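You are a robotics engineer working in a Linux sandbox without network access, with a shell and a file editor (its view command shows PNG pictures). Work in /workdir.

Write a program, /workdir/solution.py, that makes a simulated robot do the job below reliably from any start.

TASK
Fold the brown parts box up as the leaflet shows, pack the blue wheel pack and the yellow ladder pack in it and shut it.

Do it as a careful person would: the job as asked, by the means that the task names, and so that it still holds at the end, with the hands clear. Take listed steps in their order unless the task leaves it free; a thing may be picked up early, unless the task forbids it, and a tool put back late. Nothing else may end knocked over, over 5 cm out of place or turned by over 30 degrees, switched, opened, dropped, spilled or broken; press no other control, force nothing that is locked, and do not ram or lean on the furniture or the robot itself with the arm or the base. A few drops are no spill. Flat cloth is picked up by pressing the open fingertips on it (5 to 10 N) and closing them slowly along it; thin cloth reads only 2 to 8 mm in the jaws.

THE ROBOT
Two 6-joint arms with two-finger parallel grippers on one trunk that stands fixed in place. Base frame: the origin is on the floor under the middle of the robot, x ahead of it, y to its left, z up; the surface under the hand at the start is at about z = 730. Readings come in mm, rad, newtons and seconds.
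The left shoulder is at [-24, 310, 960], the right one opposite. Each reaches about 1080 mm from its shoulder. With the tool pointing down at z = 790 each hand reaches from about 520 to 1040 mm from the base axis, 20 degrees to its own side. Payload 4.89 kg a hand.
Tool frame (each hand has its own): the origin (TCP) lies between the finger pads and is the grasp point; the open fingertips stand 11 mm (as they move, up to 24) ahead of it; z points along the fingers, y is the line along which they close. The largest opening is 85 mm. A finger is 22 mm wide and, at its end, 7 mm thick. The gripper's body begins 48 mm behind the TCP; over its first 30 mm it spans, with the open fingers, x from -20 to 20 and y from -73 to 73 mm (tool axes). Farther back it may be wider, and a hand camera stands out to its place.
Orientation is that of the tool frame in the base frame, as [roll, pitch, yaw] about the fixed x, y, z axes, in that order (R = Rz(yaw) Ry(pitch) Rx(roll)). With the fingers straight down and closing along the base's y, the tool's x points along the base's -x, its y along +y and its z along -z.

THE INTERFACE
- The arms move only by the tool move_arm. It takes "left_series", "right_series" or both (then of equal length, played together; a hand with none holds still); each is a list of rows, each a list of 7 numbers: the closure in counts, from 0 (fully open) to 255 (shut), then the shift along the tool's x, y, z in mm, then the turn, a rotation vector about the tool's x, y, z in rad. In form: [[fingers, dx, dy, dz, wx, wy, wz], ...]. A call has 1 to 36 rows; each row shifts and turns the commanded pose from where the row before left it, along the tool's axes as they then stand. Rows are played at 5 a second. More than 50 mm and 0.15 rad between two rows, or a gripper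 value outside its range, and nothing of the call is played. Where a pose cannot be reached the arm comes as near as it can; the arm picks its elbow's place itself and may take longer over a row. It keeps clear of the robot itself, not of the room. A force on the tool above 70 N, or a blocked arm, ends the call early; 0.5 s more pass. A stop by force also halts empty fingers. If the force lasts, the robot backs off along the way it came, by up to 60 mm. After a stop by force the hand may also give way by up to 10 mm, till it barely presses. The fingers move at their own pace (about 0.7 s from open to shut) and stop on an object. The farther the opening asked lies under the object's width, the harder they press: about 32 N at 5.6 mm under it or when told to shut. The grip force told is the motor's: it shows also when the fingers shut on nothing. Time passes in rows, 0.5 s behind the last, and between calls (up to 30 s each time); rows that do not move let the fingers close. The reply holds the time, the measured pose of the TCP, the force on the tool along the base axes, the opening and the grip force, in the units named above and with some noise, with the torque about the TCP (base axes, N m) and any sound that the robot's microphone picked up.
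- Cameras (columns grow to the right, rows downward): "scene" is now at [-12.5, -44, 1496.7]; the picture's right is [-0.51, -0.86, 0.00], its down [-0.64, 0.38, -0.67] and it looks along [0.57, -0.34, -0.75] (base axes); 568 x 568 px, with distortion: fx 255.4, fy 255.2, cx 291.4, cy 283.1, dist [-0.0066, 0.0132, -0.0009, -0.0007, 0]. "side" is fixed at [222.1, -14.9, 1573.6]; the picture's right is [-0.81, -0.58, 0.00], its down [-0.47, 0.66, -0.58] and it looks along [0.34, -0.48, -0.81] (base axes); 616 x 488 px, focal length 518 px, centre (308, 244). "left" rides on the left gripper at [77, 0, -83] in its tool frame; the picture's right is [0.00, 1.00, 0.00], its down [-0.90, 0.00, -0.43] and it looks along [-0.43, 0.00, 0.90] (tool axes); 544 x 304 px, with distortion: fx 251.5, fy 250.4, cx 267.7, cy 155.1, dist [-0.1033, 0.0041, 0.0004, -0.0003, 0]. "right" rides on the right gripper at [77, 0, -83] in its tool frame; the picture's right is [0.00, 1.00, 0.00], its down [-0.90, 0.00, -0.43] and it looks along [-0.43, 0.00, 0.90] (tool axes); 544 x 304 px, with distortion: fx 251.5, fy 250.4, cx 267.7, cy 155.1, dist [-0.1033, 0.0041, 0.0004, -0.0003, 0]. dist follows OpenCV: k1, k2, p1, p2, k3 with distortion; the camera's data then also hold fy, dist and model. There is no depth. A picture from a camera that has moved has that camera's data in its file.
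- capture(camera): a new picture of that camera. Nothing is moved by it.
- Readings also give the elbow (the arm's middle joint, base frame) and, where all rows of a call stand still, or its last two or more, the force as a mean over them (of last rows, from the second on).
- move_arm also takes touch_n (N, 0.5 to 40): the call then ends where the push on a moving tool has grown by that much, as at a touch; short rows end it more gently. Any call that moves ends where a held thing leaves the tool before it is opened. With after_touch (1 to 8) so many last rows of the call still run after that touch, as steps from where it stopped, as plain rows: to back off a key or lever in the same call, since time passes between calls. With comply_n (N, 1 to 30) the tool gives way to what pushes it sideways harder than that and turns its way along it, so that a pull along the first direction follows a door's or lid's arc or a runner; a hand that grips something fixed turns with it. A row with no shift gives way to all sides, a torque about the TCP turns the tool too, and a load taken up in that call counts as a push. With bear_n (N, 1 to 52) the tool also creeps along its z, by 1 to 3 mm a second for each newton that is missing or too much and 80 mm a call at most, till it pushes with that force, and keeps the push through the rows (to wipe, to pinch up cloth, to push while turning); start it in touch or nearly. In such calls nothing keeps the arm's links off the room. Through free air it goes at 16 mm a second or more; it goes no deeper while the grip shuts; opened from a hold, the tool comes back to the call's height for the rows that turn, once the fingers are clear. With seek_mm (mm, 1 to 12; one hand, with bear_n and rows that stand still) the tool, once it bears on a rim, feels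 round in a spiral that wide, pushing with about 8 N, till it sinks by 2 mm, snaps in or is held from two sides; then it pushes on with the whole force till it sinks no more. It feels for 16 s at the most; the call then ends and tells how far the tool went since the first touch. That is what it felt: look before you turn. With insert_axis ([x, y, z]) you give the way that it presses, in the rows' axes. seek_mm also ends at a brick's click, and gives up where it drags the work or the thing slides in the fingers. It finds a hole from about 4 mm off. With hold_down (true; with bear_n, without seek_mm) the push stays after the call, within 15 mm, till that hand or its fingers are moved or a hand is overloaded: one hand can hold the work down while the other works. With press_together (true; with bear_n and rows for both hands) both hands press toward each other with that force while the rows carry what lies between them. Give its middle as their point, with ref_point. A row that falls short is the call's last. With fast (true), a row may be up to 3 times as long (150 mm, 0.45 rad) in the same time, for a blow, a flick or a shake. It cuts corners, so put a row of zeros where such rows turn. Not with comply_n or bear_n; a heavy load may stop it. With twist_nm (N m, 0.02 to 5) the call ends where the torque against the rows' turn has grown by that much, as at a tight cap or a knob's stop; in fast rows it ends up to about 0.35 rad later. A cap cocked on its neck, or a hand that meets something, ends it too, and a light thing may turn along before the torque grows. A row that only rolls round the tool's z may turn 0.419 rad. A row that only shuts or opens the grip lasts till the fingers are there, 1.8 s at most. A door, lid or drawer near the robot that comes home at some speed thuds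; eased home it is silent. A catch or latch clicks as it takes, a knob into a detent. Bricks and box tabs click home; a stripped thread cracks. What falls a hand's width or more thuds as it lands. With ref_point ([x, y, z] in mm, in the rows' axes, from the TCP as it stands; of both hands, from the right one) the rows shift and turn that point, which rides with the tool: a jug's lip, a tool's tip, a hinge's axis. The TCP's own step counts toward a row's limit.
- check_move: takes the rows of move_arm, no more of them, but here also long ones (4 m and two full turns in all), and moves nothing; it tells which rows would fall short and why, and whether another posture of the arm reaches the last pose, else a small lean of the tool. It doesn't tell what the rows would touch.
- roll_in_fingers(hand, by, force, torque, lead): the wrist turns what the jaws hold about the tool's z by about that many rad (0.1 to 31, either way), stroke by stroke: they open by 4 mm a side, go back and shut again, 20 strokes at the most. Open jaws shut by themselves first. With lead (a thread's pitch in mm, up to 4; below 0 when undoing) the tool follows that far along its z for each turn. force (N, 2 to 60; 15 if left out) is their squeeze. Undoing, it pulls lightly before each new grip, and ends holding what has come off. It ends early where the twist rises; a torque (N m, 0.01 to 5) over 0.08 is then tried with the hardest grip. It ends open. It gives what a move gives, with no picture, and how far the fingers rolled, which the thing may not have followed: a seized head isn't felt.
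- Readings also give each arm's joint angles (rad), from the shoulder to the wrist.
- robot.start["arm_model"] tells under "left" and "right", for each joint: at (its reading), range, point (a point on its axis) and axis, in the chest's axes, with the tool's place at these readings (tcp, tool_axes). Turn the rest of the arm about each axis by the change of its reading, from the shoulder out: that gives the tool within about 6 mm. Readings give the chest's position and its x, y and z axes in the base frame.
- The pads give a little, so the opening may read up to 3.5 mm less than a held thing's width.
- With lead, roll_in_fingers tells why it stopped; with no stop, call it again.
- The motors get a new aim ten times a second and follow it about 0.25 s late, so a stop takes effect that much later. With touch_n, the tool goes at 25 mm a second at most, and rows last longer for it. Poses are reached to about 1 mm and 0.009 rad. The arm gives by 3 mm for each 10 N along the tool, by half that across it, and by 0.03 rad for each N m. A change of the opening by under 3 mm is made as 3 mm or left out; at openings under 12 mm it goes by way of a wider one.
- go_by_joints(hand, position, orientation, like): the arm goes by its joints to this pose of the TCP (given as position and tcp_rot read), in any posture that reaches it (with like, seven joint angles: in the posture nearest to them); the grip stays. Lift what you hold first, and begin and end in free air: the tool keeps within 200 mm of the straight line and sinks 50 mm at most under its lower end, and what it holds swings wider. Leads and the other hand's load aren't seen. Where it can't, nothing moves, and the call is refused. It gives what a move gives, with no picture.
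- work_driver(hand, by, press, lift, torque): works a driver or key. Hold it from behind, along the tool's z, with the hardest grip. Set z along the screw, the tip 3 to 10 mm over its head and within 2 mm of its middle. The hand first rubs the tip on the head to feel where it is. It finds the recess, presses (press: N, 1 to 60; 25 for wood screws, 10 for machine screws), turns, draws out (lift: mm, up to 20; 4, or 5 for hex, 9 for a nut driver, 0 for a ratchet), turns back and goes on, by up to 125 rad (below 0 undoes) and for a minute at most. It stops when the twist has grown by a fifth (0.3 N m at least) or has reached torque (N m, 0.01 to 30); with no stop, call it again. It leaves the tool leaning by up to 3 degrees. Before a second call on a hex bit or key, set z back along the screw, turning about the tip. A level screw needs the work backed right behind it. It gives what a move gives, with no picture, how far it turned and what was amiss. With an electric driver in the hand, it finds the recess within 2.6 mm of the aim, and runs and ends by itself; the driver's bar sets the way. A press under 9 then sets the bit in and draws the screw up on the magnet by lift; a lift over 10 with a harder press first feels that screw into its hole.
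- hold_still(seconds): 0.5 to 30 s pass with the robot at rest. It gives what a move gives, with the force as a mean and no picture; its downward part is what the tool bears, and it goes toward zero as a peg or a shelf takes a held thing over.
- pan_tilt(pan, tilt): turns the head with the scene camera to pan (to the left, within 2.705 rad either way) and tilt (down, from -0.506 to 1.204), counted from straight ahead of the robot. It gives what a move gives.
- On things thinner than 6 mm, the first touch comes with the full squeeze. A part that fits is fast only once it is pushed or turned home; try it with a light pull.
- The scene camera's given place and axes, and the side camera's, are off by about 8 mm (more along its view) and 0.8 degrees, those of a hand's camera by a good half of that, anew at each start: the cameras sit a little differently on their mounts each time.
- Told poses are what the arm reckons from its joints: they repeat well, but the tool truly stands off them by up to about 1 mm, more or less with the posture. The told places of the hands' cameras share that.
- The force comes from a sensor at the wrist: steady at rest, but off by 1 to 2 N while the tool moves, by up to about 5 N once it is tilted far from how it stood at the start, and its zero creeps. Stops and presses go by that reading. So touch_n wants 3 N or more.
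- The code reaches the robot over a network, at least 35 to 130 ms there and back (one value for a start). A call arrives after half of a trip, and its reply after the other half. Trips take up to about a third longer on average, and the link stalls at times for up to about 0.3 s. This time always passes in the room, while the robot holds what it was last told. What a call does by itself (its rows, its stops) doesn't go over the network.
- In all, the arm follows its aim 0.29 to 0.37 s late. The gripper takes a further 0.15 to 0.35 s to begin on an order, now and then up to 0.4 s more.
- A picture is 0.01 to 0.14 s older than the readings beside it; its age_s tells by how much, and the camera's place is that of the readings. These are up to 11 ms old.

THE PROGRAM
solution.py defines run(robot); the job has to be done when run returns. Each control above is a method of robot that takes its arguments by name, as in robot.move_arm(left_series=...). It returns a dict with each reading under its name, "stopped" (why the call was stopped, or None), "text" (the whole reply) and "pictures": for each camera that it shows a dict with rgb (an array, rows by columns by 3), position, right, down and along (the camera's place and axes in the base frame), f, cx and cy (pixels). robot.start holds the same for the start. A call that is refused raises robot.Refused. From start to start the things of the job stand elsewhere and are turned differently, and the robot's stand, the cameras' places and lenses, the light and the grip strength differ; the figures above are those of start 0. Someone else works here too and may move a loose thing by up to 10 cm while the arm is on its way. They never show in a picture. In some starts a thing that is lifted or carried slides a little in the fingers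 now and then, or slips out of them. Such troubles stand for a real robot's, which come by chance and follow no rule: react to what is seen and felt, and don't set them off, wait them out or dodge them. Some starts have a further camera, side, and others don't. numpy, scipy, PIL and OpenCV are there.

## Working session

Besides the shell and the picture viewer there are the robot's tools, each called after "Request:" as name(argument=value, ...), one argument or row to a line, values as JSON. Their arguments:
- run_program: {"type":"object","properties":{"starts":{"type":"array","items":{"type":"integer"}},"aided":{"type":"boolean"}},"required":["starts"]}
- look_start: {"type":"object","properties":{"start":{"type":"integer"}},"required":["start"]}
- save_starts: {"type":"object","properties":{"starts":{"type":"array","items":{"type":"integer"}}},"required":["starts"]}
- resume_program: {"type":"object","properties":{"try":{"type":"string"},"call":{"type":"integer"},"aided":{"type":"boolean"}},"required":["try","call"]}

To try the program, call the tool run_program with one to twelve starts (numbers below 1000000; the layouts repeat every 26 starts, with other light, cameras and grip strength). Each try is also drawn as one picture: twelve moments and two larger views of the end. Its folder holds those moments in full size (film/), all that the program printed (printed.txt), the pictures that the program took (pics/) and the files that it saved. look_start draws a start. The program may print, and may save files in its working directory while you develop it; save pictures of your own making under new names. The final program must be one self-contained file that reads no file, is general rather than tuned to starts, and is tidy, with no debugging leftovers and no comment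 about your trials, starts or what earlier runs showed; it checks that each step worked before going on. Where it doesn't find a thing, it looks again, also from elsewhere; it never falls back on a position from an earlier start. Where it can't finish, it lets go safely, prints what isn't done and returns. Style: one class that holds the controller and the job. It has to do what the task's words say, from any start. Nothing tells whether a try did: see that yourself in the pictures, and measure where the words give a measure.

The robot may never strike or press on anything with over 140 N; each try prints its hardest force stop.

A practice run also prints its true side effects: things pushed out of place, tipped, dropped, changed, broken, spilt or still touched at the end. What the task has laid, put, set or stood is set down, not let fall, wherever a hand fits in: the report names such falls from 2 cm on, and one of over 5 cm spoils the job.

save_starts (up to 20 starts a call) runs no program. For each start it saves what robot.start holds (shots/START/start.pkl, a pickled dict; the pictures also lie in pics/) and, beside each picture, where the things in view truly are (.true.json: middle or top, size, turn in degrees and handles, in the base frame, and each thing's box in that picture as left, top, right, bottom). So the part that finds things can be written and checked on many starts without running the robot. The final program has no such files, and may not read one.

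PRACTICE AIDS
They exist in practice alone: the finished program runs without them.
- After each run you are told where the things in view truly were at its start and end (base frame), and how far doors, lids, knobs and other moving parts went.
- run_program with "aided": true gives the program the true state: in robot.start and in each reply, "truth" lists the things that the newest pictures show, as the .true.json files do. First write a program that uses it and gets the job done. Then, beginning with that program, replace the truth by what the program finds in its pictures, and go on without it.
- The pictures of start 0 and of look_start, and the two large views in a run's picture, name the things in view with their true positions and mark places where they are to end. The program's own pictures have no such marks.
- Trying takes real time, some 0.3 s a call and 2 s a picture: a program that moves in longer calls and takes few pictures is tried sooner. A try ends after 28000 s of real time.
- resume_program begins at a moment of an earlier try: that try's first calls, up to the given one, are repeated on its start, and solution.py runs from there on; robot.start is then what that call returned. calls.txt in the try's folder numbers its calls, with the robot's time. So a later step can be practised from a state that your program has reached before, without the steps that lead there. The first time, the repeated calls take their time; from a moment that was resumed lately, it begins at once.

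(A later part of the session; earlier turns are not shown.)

Request:
resume_program(
  try="051_start43",
  call=132,
  aided=true,
)

```text
start 43: the program ran to its end; ended at 376 s after 37 calls; force stops 0; side effects: none; picture: runs/052_start43/film.png
truly, at the start (base frame, mm): brown parts box middle [726.0, 82.0, 731.0], turned -28.0 degrees; blue wheel pack middle [1030.0, -55.0, 747.0], turned -11.0 degrees; brown parts box inside top [727.0, 84.0, 733.0], turned -28.0 degrees; yellow ladder pack middle [1013.0, -144.0, 747.0], turned -11.0 degrees; brown parts box left lid wing middle [721.0, 271.0, 731.0], turned to 0.0 degrees (shut 90.0, open 0.0); brown parts box left back ear middle [674.0, 204.0, 731.0], turned to 0.0 degrees (shut 90.0, open 0.0); brown parts box lid middle [802.0, 225.0, 731.0], turned to -0.0 degrees (shut 90.0, open 0.0); brown parts box back wall middle [765.0, 156.0, 731.0], turned to -0.0 degrees (shut 90.0, open 0.0); brown parts box lid flap middle [836.0, 290.0, 731.0], turned to 0.0 degrees (shut 90.0, open 0.0); brown parts box left side middle [635.0, 131.0, 731.0], turned to 0.0 degrees (shut 90.0, open 0.0); brown parts box right lid wing middle [885.0, 184.0, 731.0], turned to 0.0 degrees (shut 90.0, open 0.0); brown parts box right back ear middle [856.0, 107.0, 731.0], turned to 0.0 degrees (shut 90.0, open 0.0); brown parts box inner wall middle [664.0, -35.0, 731.0], turned to 0.0 degrees (shut 90.0, open 0.0); brown parts box left front ear middle [595.0, 55.0, 731.0], turned to -0.0 degrees (shut 90.0, open 0.0); brown parts box wall top middle [676.0, -13.0, 731.0], turned to -0.0 degrees (shut 90.0, open 0.0); brown parts box right side middle [818.0, 34.0, 731.0], turned to 0.0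 degrees (shut 90.0, open 0.0)
truly, at the end (base frame, mm): brown parts box middle [608.0, 134.0, 731.0], turned -86.0 degrees; blue wheel pack middle [1030.0, -55.0, 747.0], turned -11.0 degrees; brown parts box inside top [610.0, 134.0, 733.0], turned -86.0 degrees; yellow ladder pack middle [1013.0, -144.0, 747.0], turned -11.0 degrees; brown parts box wall top middle [550.0, 130.0, 775.0], turned to 76.6 degrees (shut 90.0, open 0.0); brown parts box inner wall middle [554.0, 130.0, 755.0], turned to 102.2 degrees (shut 90.0, open 0.0); brown parts box front wall middle [547.0, 129.0, 753.0], turned to 89.5 degrees (shut 90.0, open 0.0); brown parts box left front ear middle [546.0, 184.0, 753.0], turned to 89.6 degrees (shut 90.0, open 0.0); brown parts box right front ear middle [554.0, 76.0, 753.0], turned to 89.6 degrees (shut 90.0, open 0.0); brown parts box right side middle [614.0, 52.0, 753.0], turned to 90.2 degrees (shut 90.0, open 0.0); brown parts box left side middle [603.0, 215.0, 753.0], turned to 90.2 degrees (shut 90.0, open 0.0); brown parts box back wall middle [691.0, 139.0, 731.0], turned to 0.0 degrees (shut 90.0, open 0.0); brown parts box right back ear middle [692.0, 43.0, 753.0], turned to -37.0 degrees (shut 90.0, open 0.0); brown parts box left back ear middle [679.0, 235.0, 753.0], turned to -38.5 degrees (shut 90.0, open 0.0); brown parts box lid middle [769.0, 145.0, 732.0], turned to 0.0 degrees (shut 90.0, open 0.0); brown parts box right lid wing middle [778.0, 52.0, 732.0], turned to 0.6 degrees (shut 90.0, open 0.0)
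truly, parts that move: brown parts box left lid wing turns from 90 (shut) to 0 (open) degrees: 0 at the start, 0 to 0.7 on the way, 0.6 at the end; brown parts box left back ear turns from 90 (shut) to 0 (open) degrees: 0 at the start, -78.7 to 1.1 on the way, -38.5 at the end; brown parts box lid turns from 90 (shut) to 0 (open) degrees: -0 at the start, -0.1 to 0.1 on the way, 0 at the end; brown parts box back wall turns from 90 (shut) to 0 (open) degrees: -0 at the start, -0.9 to 0.4 on the way, 0 at the end; brown parts box lid flap turns from 90 (shut) to 0 (open) degrees: 0 at the start, 0 to 0 on the way, -0 at the end; brown parts box left side turns from 90 (shut) to 0 (open) degrees: 0 at the start, 0 to 160.9 on the way, 90.2 at the end; brown parts box right lid wing turns from 90 (shut) to 0 (open) degrees: 0 at the start, 0 to 0.7 on the way, 0.6 at the end; brown parts box right back ear turns from 90 (shut) to 0 (open) degrees: 0 at the start, -77.4 to 0.8 on the way, -37 at the end
.4,-0.6,0.6,0.3)
151 t344 stepwise:12 l:[-150.6  -20.4   99.2] F[ 1.9 -0.   0.6] w0 FW=91 WT=60 IW=35 LFE=99 RFE=99 err(0.4,-0.6,0.6,0.3)
152 t346 stepwise:12 r:[ -0.3 -18.4  41.9] F[-0.7 -2.5  5.6] w0 FW=91 WT=60 IW=40 LFE=97 RFE=97 err(0.3,-1.6,0.6,0.3)
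153 t348 stepwise:12 l:[ -70.4 -115.7   69.5] F[ 0.3  0.8 -0.7] w0 FW=91 WT=61 IW=40 LFE=97 RFE=97 err(0.3,-1.6,0.6,0.3)
154 t349 stepwise:12 l:[ -0.5 -97.   47.1] F[ 0.6  1.5 -1.1] w0 FW=91 WT=62 IW=40 LFE=97 RFE=97 err(0.3,-1.6,0.6,0.3)
155 t351 stepwise:12 l:[ -0.8 -96.4  33.5] F[ 0.2  1.1 -1.7] w0 FW=91 WT=62 IW=40 LFE=97 RFE=97 err(0.3,-1.6,0.6,0.3)
156 t353 stepwise:12 l:[ -0.  -68.9  33.6] F[ 1.1  0.9 -0.8] w0 FW=91 WT=62 IW=39 LFE=97 RFE=97 err(0.3,-1.6,0.6,0.3)
157 t355 stepwise:11 r:[  0.  -24.3  24.7] F[ 0.4 -0.   3.2] w0 FW=90 WT=88 IW=40 LFE=93 RFE=93 err(0.3,-1.6,0.6,0.3)
158 t357 stepwise:11 r:[  0.1 -30.5  18.5] F[-0.4  0.5  4. ] w0 FW=90 WT=97 IW=45 LFE=91 RFE=91 err(0.3,-1.6,0.6,0.3)
159 t358 stepwise:11 r:[  0.3 -34.3  16.1] F[-0.9  2.1  2.8] w0 FW=90 WT=98 IW=52 LFE=90 RFE=90 err(0.4,-0.6,0.6,0.3)
160 t360 stepwise:11 r:[  0.2 -38.5  14.6] F[-0.9  5.9  1.5] w0 FW=90 WT=98 IW=57 LFE=90 RFE=90 err(0.5,0.4,0.6,0.3)
161 t361 stepwise:11 r:[  0.5 -40.9  14.4] F[-1.  11.4  2. ] w0 FW=90 WT=97 IW=58 LFE=90 RFE=90 err(-0.4,2.5,0.6,0.3)
162 t363 stepwise:12 l:[  0.1 -72.5  34.5] F[  2.8 -21.8   1.4] w0 r:[  0.7 -40.7  15.3] F[-2.8 21.4  1.2] w0 FW=91 WT=95 IW=60 LFE=90 RFE=90 err(-0.4,2.5,-0.4,0.3)
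163 t365 stepwise:12 l:[  0.2 -68.8  33.5] F[  1.6 -18.5  -0.5] w0 r:[  1.1 -44.8  15.6] F[-1.3 16.8  2.8] w0 FW=91 WT=69 IW=107 LFE=90 RFE=90 err(-0.7,-1.5,0.6,0.3)
164 t366 stepwise:12 l:[  0.6 -67.6  33.9] F[  2.  -26.3   2.1] w0 r:[  1.3 -45.1  15.3] F[-2.  24.8  0. ] w0 FW=91 WT=73 IW=107 LFE=90 RFE=90 err(-0.8,-2.5,-0.4,0.3)
165 t368 stepwise:12 l:[  0.8 -67.4  34. ] F[  2.2 -33.3   2.5] w0 r:[  1.4 -45.   15.5] F[-2.6 32.1  0.7] w0 FW=91 WT=73 IW=107 LFE=90 RFE=90 err(-0.8,-2.5,-0.4,0.3)
166 t372 stepwise:12 l:[ -0.9 -92.1  33.2] F[ 1.   1.2 -1.3] w0 r:[  0.6 -32.3  20.7] F[-0.2 -1.5  0.3] w0 FW=90 WT=77 IW=102 LFE=90 RFE=90 err(0.5,0.4,0.6,0.3)
167 t373 stepwise:12 l:[ -70.7 -116.3   69.8] F[ 1.5  1.1 -1.3] w0 FW=90 WT=77 IW=102 LFE=90 RFE=90 err(0.5,0.4,0.6,0.3)
168 t375 stepwise:11 r:[  0.3 -12.5  40.5] F[-0.1 -1.  -0.4] w0 FW=90 WT=77 IW=102 LFE=90 RFE=90 err(0.5,0.4,0.6,0.3)
169 t376 stepwise:11 r:[ 0.6 -0.6 70.3] F[-0.5 -0.7  0.4] w0 FW=90 WT=77 IW=102 LFE=90 RFE=90 err(0.5,0.4,0.6,0.3)
```

```bash
cd /workdir; ls; wc -l job.py
```

```text
__pycache__
clear.py
core.py
crop.py
dev.py
devrun.py
dry.py
e1.py
e2.py
e3.py
ed.py
geo.py
harness.py
job.py
job_v1.py
job_v2.py
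lay.py
lib.py
m.png
m2.png
mont.py
pics
runs
see.py
shots
solution.py
start0
steps.py
summ.py
t.py
t_body.py
t_far.py
t_hyp.py
t_hyp2.py
t_pack.py
t_show.py
t_survey.py
1214 job.py
```

```bash
cd /workdir; sed -n 1,420p job.py
```

```text
"""Folds the brown parts box up, packs the blue and the yellow pack in it and shuts it.

Lengths are in mm, angles in degrees. A pose is (TCP position, tool axes, opening).
The box's frame has its origin under the middle of its floor, y toward the lid and x to the right.
The box is known as a dict of x, y, z, yaw and the angle by which each panel is folded up.
"""
import contextlib
import itertools
import re

import cv2
import numpy as np
from scipy.optimize import least_squares
from scipy.spatial.transform import Rotation

HANDS = ("left", "right")
SIDE = {"left": -1, "right": 1}
OTHER = {"left": "right", "right": "left"}
ARM_BASE = {"left": np.array([60.0, 420.0, 960.0]), "right": np.array([60.0, -420.0, 960.0])}
HAND_CAMERA = np.array([77.0, 0.0, -83.0])
X, Y, Z = np.eye(3)
TABLE_Z = 730.0
CARD = 3.0
PACKS = {"blue": (100.0, 46.0, 17.0), "yellow": (120.0, 34.0, 17.0)}
CELL = 5.0
GRID = np.stack(np.meshgrid(np.arange(100, 1400, CELL), np.arange(-1100, 900, CELL)), -1)


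# ---------------------------------------------------------------- geometry

def vec(*values):
    return np.array(values, float)


def unit(v):
    return v / np.linalg.norm(v)


def rot(axis, angle):
    return Rotation.from_rotvec(np.radians(angle) * np.asarray(axis, float)).as_matrix()


def heading(angle):
    return vec(np.cos(np.radians(angle)), np.sin(np.radians(angle)), 0)


def rising(angle):
    """The direction that rises by this angle from the box's y axis."""
    return np.roll(heading(angle), 1)


def bearing(v):
    return np.degrees(np.arctan2(v[1], v[0]))


def wrap(angle):
    return (angle + 180) % 360 - 180


def place_of(thing):
    return vec(thing["x"], thing["y"], thing["z"])


def mirrored(*half):
    return [*half, *[(-x, y) for x, y in half]]


def prism(outline, height):
    return np.array([(x, y, z) for z in (0, height) for x, y in outline], float)


def blank_panels():
    """For each panel: the panel it hangs on, a point of its crease, where it points to, its corners."""
    panels = {
        "floor": (None, (0, 61.5), 270, mirrored((81.5, -61.5), (81.5, 61.5))),
        "front wall": ("floor", (0, -61.5), 270, mirrored((82, -61.5), (82, -104.6))),
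        "wall top": ("front wall", (0, -104.6), 270, mirrored((80, -104.6), (80, -111.4))),
        "inner wall": ("wall top", (0, -111.4), 270, mirrored((79, -111.4), (76, -151))),
        "back wall": ("floor", (0, 61.5), 90, mirrored((82, 61.5), (82, 104.9))),
        "lid": ("back wall", (0, 104.9), 90, mirrored((77.5, 104.9), (77.5, 217.6))),
        "flap": ("lid", (0, 217.6), 90, mirrored((71, 217.6), (60, 253))),
    }
    for hand, k in SIDE.items():
        for name, parent, (x, y), out, outline in (
                ("side", "floor", (81.5, 0), 90 - 90 * k,
                 ((81.5, -58.3), (125, -58.3), (125, 58.3), (81.5, 58.3))),
                ("front ear", f"{hand} side", (100, -58.3), 270,
                 ((85, -58.3), (123, -58.3), (123, -93), (114, -113), (85, -113))),
                ("back ear", f"{hand} side", (100, 58.3), 90,
                 ((85, 58.3), (123, 58.3), (123, 90), (113, 109), (85, 109))),
                ("wing", "lid", (77.5, 175), 90 - 90 * k,
                 ((77.5, 110), (95, 120), (106, 133), (112, 150), (112, 199), (77.5, 211)))):
            panels[f"{hand} {name}"] = parent, (k * x, y), out, [(k * u, v) for u, v in outline]
    return {name: (parent, vec(*crease, CARD / 2), heading(out - 90), prism(outline, CARD))
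            for name, (parent, crease, out, outline) in panels.items()}


PANELS = blank_panels()


def box_shape(box):
    """The corners of every panel. The angles of floor and back wall both count from the table."""
    frames, solids = {None: (rot(Z, box["yaw"]), place_of(box))}, []
    for name, (parent, crease, axis, corners) in PANELS.items():
        turn = rot(axis, box.get(name, 0) + (box.get("floor", 0) if name == "back wall" else 0))
        r, p = frames[parent]
        r, p = frames[name] = r @ turn, p + r @ (crease - turn @ crease)
        solids.append(p + corners @ r.T)
    return solids


def pack_axes(pack):
    return rot(Z, pack["yaw"]) @ rot(Y, pack["pitch"])


def settled(pack, least=12):
    """The pack without a slope that is too small to be told from level."""
    return pack if abs(pack["pitch"]) > least else {**pack, "pitch": 0.0}


def pack_shape(pack):
    length, width, height = PACKS[pack["colour"]]
    corners = prism(mirrored((length / 2, width / 2), (length / 2, -width / 2)), height) - Z * height / 2
    return [place_of(pack) + corners @ pack_axes(pack).T]


# ---------------------------------------------------------------- poses

def tip_depth(opening):
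    """How far the fingertips stand ahead of the TCP."""
    return 11 + 0.92 * (np.sqrt(57.15 ** 2 - (opening / 2 - 4.9) ** 2) - 43.04)


def tool_axes(camera, lean=0.0, toward=0.0):
    """Fingers down with the hand's camera on one heading, then the hand leant toward another."""
    return rot(heading(toward + 90), lean) @ rot(Z, camera) @ np.diag([1.0, -1.0, -1.0])


def tip_pose(point, axes, opening=0.0, at=(0.0, 0.0)):
    """The pose that puts the fingertips, or the spot `at` on their end face, on a point."""
    return point - axes @ vec(*at, tip_depth(opening)), axes, opening


def box_pose(box, point, camera, lean=0.0, toward=0.0, opening=0.0, at=(0.0, 0.0)):
    """A fingertip pose given in the box's frame."""
    axes = tool_axes(camera + box["yaw"], lean, toward + box["yaw"])
    return tip_pose(place_of(box) + rot(Z, box["yaw"]) @ np.asarray(point, float), axes, opening, at)


def view_pose(point, camera, lean, distance, opening=0.0):
    """The pose from which the hand's camera has a point well clear of the fingers."""
    axes = tool_axes(camera, lean, camera)
    return point + distance * rot(heading(camera + 90), lean + 15) @ Z - axes @ HAND_CAMERA, axes, opening


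def raised(pose, by, opening=None):
    return pose[0] + by * Z, pose[1], pose[2] if opening is None else opening


def spin(r0, r1):
    return Rotation.from_matrix(r0.T @ r1).as_rotvec()


def between(a, b, t):
    return a[0] + t * (b[0] - a[0]), a[1] @ Rotation.from_rotvec(t * spin(a[1], b[1])).as_matrix(), b[2]


def row(a, b):
    closure = 255.0 if b[2] <= 0 else float(np.clip((85.2 - b[2]) / 0.3365, 0, 255))
    return [closure, *map(float, a[1].T @ (b[0] - a[0])), *map(float, spin(a[1], b[1]))]


def wrist(hand, position, along):
    """The axis of the wrist's middle joint, and the way from the shoulder to the wrist in the arm's plane."""
    centre = position - 242 * along - ARM_BASE[hand]
    sideways = heading(bearing(centre) + 90 - SIDE[hand] * np.degrees(np.arcsin(min(1, 134 / np.hypot(*centre[:2])))))
    axis = unit(np.cross(along, sideways))
    link = centre - 100 * axis
    return axis, link - sideways * (link @ sideways)


def wrist_roll(hand, pose):
    axis = wrist(hand, pose[0], pose[1][:, 2])[0]
    return bearing((-axis @ pose[1][:, 0], axis @ pose[1][:, 1]))


def spare_reach(hand, pose):
    """How far the wrist is from the end of the arm's reach, from its own shoulder and from the trunk."""
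    stretch = wrist(hand, pose[0], pose[1][:, 2])[1]
    return min(808 - np.linalg.norm(stretch), np.hypot(*stretch[:2]) - 155, (pose[0] - 242 * pose[1][:, 2])[0] - 145)


def least_lean(hand, poses):
    """The first of the poses that is in reach, else the one that is nearest to it."""
    return max(poses, key=lambda pose: min(5, spare_reach(hand, pose)))


def reachable(hand, pose):
    return spare_reach(hand, pose) > 0 and abs(wrist_roll(hand, pose)) < 165


# ---------------------------------------------------------------- pictures

def grown(mask, size):
    return cv2.dilate(mask.astype(np.uint8), np.ones((size, size), np.uint8)) > 0


def shrunk(mask, size):
    return ~grown(~mask, size)


def largest(mask):
    count, labels, stats, _ = cv2.connectedComponentsWithStats(mask.astype(np.uint8))
    return labels == 1 + stats[1:, cv2.CC_STAT_AREA].argmax() if count > 1 else mask


def drawn(hulls, size):
    mask = np.zeros(size, np.uint8)
    for hull in hulls:
        cv2.fillConvexPoly(mask, np.round(np.clip(hull, -3000, 3000) * 16).astype(np.int32), 1, shift=4)
    return mask > 0


def filled(mask):
    return drawn([cv2.convexHull(cv2.findNonZero(mask.astype(np.uint8)))[:, 0]] if mask.any() else [], mask.shape)


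def read_picture(picture):
    """Undistorts a picture and sorts its pixels by their tint against the green table's."""
    lens = np.array([[picture["f"], 0, picture["cx"]], [0, picture.get("fy", picture["f"]), picture["cy"]], [0, 0, 1]])
    rgb = cv2.undistort(np.asarray(picture["rgb"], np.float32), lens, np.array(picture.get("dist", np.zeros(5)), float))
    logs = np.log(cv2.GaussianBlur(rgb, (0, 0), 0.8) + 4)
    red, yellow, lit = logs[..., 0] - logs[..., 1], logs[..., 1] - logs[..., 2], logs.max(2) > np.log(34)
    green = lit & (yellow - red > 0.25) & (red < -0.04) & (yellow > 0.05)
    cast = (np.median(red[green]), np.median(yellow[green])) if green.mean() > 0.02 else (-0.16, 0.24)
    red, yellow = red - cast[0], yellow - cast[1]
    return {"lens": lens, "position": np.array(picture["position"], float),
            "axes": np.array([picture["right"], picture["down"], picture["along"]], float).T,
            "lit": lit, "reddish": red > 0.205, "chroma": np.exp(logs[..., 1]) * abs(1 - np.exp(0.14 - yellow)),
            "table": lit & (abs(red) < 0.12) & (abs(yellow) < 0.13),
            "card": lit & (abs(red - 0.41) < 0.13) & (abs(yellow - 0.14) < 0.14),
            "blue": lit & (yellow < -0.35) & (red < 0.14),
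            "yellow": lit & (yellow > 0.42) & (red > 0.22)}


def remounted(view, mount):
    """The view with its camera shifted (mm) and turned (degrees) along the camera's own axes."""
    return {**view, "position": view["position"] + view["axes"] @ mount[:3], "axes": view["axes"] @ rot(mount[3:], 1)}


def project(view, points):
    seen = (points - view["position"]) @ view["axes"]
    seen[..., 2] = np.maximum(seen[..., 2], 5)
    return ((seen / seen[..., 2:]) @ view["lens"].T)[..., :2]


def outlines(view, solids):
    pixels = np.split(project(view, np.vstack(solids)), np.cumsum([len(s) for s in solids])[:-1])
    return [p[cv2.convexHull(p.astype(np.float32), returnPoints=False)[:, 0]] for p in pixels]


def outside(points, hulls):
    """The signed distance of points from the union of convex outlines."""
    distances = []
    for hull in hulls:
        edge = np.roll(hull, -1, 0) - hull
        normal = edge[:, ::-1] * (1, -1) / np.maximum(np.hypot(*edge.T), 1e-9)[:, None]
        distances.append((points @ normal.T - (hull * normal).sum(1)).max(1))
    return np.min(distances, 0)


def border(mask, valid):
    points = []
    for dy, dx in ((0, 1), (1, 0)):
        v, u = np.nonzero((mask[dy:, dx:] != mask[:len(mask) - dy, :mask.shape[1] - dx]) & valid[dy:, dx:])
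        points.append(np.c_[u + dx / 2, v + dy / 2])
    return np.vstack(points)


def evidence(view, thing, solids):
    """Each pixel's vote for or against the thing, and the points at which its outline shows."""
    if "colour" not in thing:
        valid = grown(shrunk(view["card"], 3), 9) & grown(shrunk(view["table"], 3), 9) & shrunk(view["lit"], 3)
        return np.select([view["card"], view["table"], view["lit"]], [1.0, -1.0, -0.4]), border(view["reddish"], valid)
    near = grown(drawn(outlines(view, solids), view["lit"].shape), 61)
    coloured = grown(shrunk(view[thing["colour"]], 3), 3) & near
    coloured &= largest(grown(coloured, 13))
    if coloured.any():
        coloured &= view["chroma"] > 0.28 * np.percentile(view["chroma"][coloured], 70)
    whole = filled(coloured)
    return whole.astype(np.float32) - (view["lit"] & ~whole), border(whole, grown(coloured, 5))


def fit(shape, thing, views, steps, scan=()):
    """Moves a model onto what the views show: first by overlap, then by its outline.

    `steps` names the free figures, each with its scale; those in `scan` are tried at all angles.
    Gives the thing with `seen`, the count of outline points that it explains, `votes`, the pixels
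    for it less those against it, and `clash`, the share of it that the pictures contradict.
    """
    clues, expected = [evidence(view, thing, shape(thing)) for view in views], thing

    def hulls(trial):
        solids = shape(trial)
        return [outlines(view, solids) for view in views]

    def covered(trial):
        return np.concatenate([votes[drawn(h, votes.shape)] for (votes, _), h in zip(clues, hulls(trial))])

    def overlap(trial):
        return covered(trial).sum() - sum(abs(trial[key] - expected[key]) / step for key, step in steps.items())

    def moved(change):
        return {**thing, **{key: thing[key] + step * c for (key, step), c in zip(steps.items(), change)}}

    def misfit(change):
        return np.concatenate([outside(points, h) for points, h in zip(edges, hulls(moved(change)))] + [0.5 * change])

    for size in (8, 4, 2, 1, 0.5):
        for key in scan if size in (2, 1) else ():
            thing = max([thing] + [{**thing, key: angle} for angle in range(-40, 141, 10)], key=overlap)
        best = overlap(thing)
        for _ in range(8):
            before = best
            for key in steps if size <= 2 else ("x", "y", "yaw"):
                for sign in (1, -1):
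                    trial = {**thing, key: thing[key] + sign * size * steps[key]}
                    if (score := overlap(trial)) > best:
                        thing, best = trial, score
                        break
            if best == before:
                break
    edges = [points[abs(outside(points, h)) < 5] for (_, points), h in zip(clues, hulls(thing))]
    result = least_squares(misfit, np.zeros(len(steps)), loss="cauchy", f_scale=0.7, xtol=1e-3, ftol=1e-4, max_nfev=20)
    thing, votes = moved(result.x), covered(moved(result.x))
    return {**thing, "seen": int((abs(result.fun[:-len(steps)]) < 1.5).sum()), "votes": votes.sum(),
            "clash": (votes == -1).sum() / (1 + len(votes))}


def from_above(view, colour, z):
    """Where a colour shows on a level plane, on GRID."""
    pixels = project(view, np.dstack([GRID, np.full(GRID.shape[:2], z)])).astype(np.float32)
    return cv2.remap(view[colour].astype(np.float32), pixels[..., 0], pixels[..., 1], cv2.INTER_LINEAR)


def cells(points):
    index = np.round((np.asarray(points)[..., :2] - GRID[0, 0]) / CELL).astype(int)
    return index[..., 1].clip(0, GRID.shape[0] - 1), index[..., 0].clip(0, GRID.shape[1] - 1)


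def best_match(votes, shape, thing, turns):
    """Where on GRID, and how turned, a flat thing has most votes on it and fewest round it."""
    n, best = int(abs(np.vstack(shape({**thing, "x": 0, "y": 0, "yaw": 0}))[:, :2]).max() / CELL) + 8, (-np.inf, thing)
    votes = cv2.copyMakeBorder(votes.astype(np.float32), n, n, n, n, cv2.BORDER_CONSTANT)
    for yaw in turns:
        solids = shape({**thing, "x": 0, "y": 0, "yaw": yaw})
        mask = drawn([cv2.convexHull((s[:, :2] / CELL + n).astype(np.float32))[:, 0] for s in solids], (2 * n + 1,) * 2)
        score = cv2.matchTemplate(votes, (2.0 * mask - grown(mask, 9)).astype(np.float32), cv2.TM_CCORR) / mask.sum()
        at = np.unravel_index(score.argmax(), score.shape)
        if score[at] > best[0]:
            best = score[at], {**thing, "x": GRID[at][0], "y": GRID[at][1], "yaw": yaw}
    return best


def clearance(mask):
    return CELL * cv2.distanceTransform(mask.astype(np.uint8), cv2.DIST_L2, 5)


BOX_STEPS = {"x": 2, "y": 2, "yaw": 1}
PACK_STEPS = {"x": 1.5, "y": 1.5, "z": 1.5, "yaw": 1.5, "pitch": 1.5}


class Job:
    """The controller of both arms, and the job."""

    def __init__(self, robot):
        self.robot = robot
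        self.state = robot.start
        self.aim = {hand: (*self.measured(hand), 85.0) for hand in HANDS}
        self.pressing = set()
        self.mounts = {camera: np.zeros(6) for camera in (*HANDS, "scene")}
        self.box = {"x": 0.0, "y": 0.0, "z": TABLE_Z, "yaw": 0.0, **dict.fromkeys(PANELS, 0.0)}
        self.packs = {colour: None for colour in PACKS}
        self.packed = []
        self.clicks = 0
        self.table = self.from_edge = self.from_things = self.work_place = None

    # ------------------------------------------------------------ moving

    def measured(self, hand):
        return (np.array(self.state[hand + "_position"], float),
                Rotation.from_euler("xyz", self.state[hand + "_tcp_rot"]).as_matrix())

    def play(self, paths, step=35.0, turn=0.12, rest=0, **options):
        """Takes each hand through its poses. False if a touch that was asked for ended the move."""
        paths = {hand: path if isinstance(path, list) else [path] for hand, path in paths.items()}
        track = {hand: [self.aim[hand]] for hand in paths}
        for i in range(max(map(len, paths.values()))):
            legs = {hand: (track[hand][-1], path[min(i, len(path) - 1)]) for hand, path in paths.items()}
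            n = max(int(max(np.linalg.norm(b[0] - a[0]) / step, np.linalg.norm(spin(a[1], b[1])) / turn) - 1e-6) + 1
                    for a, b in legs.values())
            for hand, (a, b) in legs.items():
                track[hand] += [between(a, b, (k + 1) / n) for k in range(n)]
        track = {hand: poses[1:] + poses[-1:] * rest for hand, poses in track.items()}
        while rows := min(36, *map(len, track.values())):
            series = {hand + "_series": [row(a, b) for a, b in zip([self.aim[hand]] + poses, poses[:rows])]
                      for hand, poses in track.items()}
            self.state = self.robot.move_arm(**series, **options)
            self.clicks += str(self.state.get("heard", "")).count("click")
            stopped = self.state["stopped"] or ""
            short = any("out of reach" in key for key in self.state)
            at = re.search(r"row (\d+)", stopped)
            done = int(np.clip(int(at.group(1)), 1, rows)) if at else rows
            for hand, poses in track.items():
                goal = poses[done - 1]
                self.aim[hand] = (*self.measured(hand), goal[2]) if stopped or short or "bear_n" in options else goal
                if short and np.linalg.norm(self.aim[hand][0] - goal[0]) > 12:
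                    raise RuntimeError(f"the {hand} hand can't reach")
            if stopped and "held thing" not in stopped:
                if "touch_n" in options:
```

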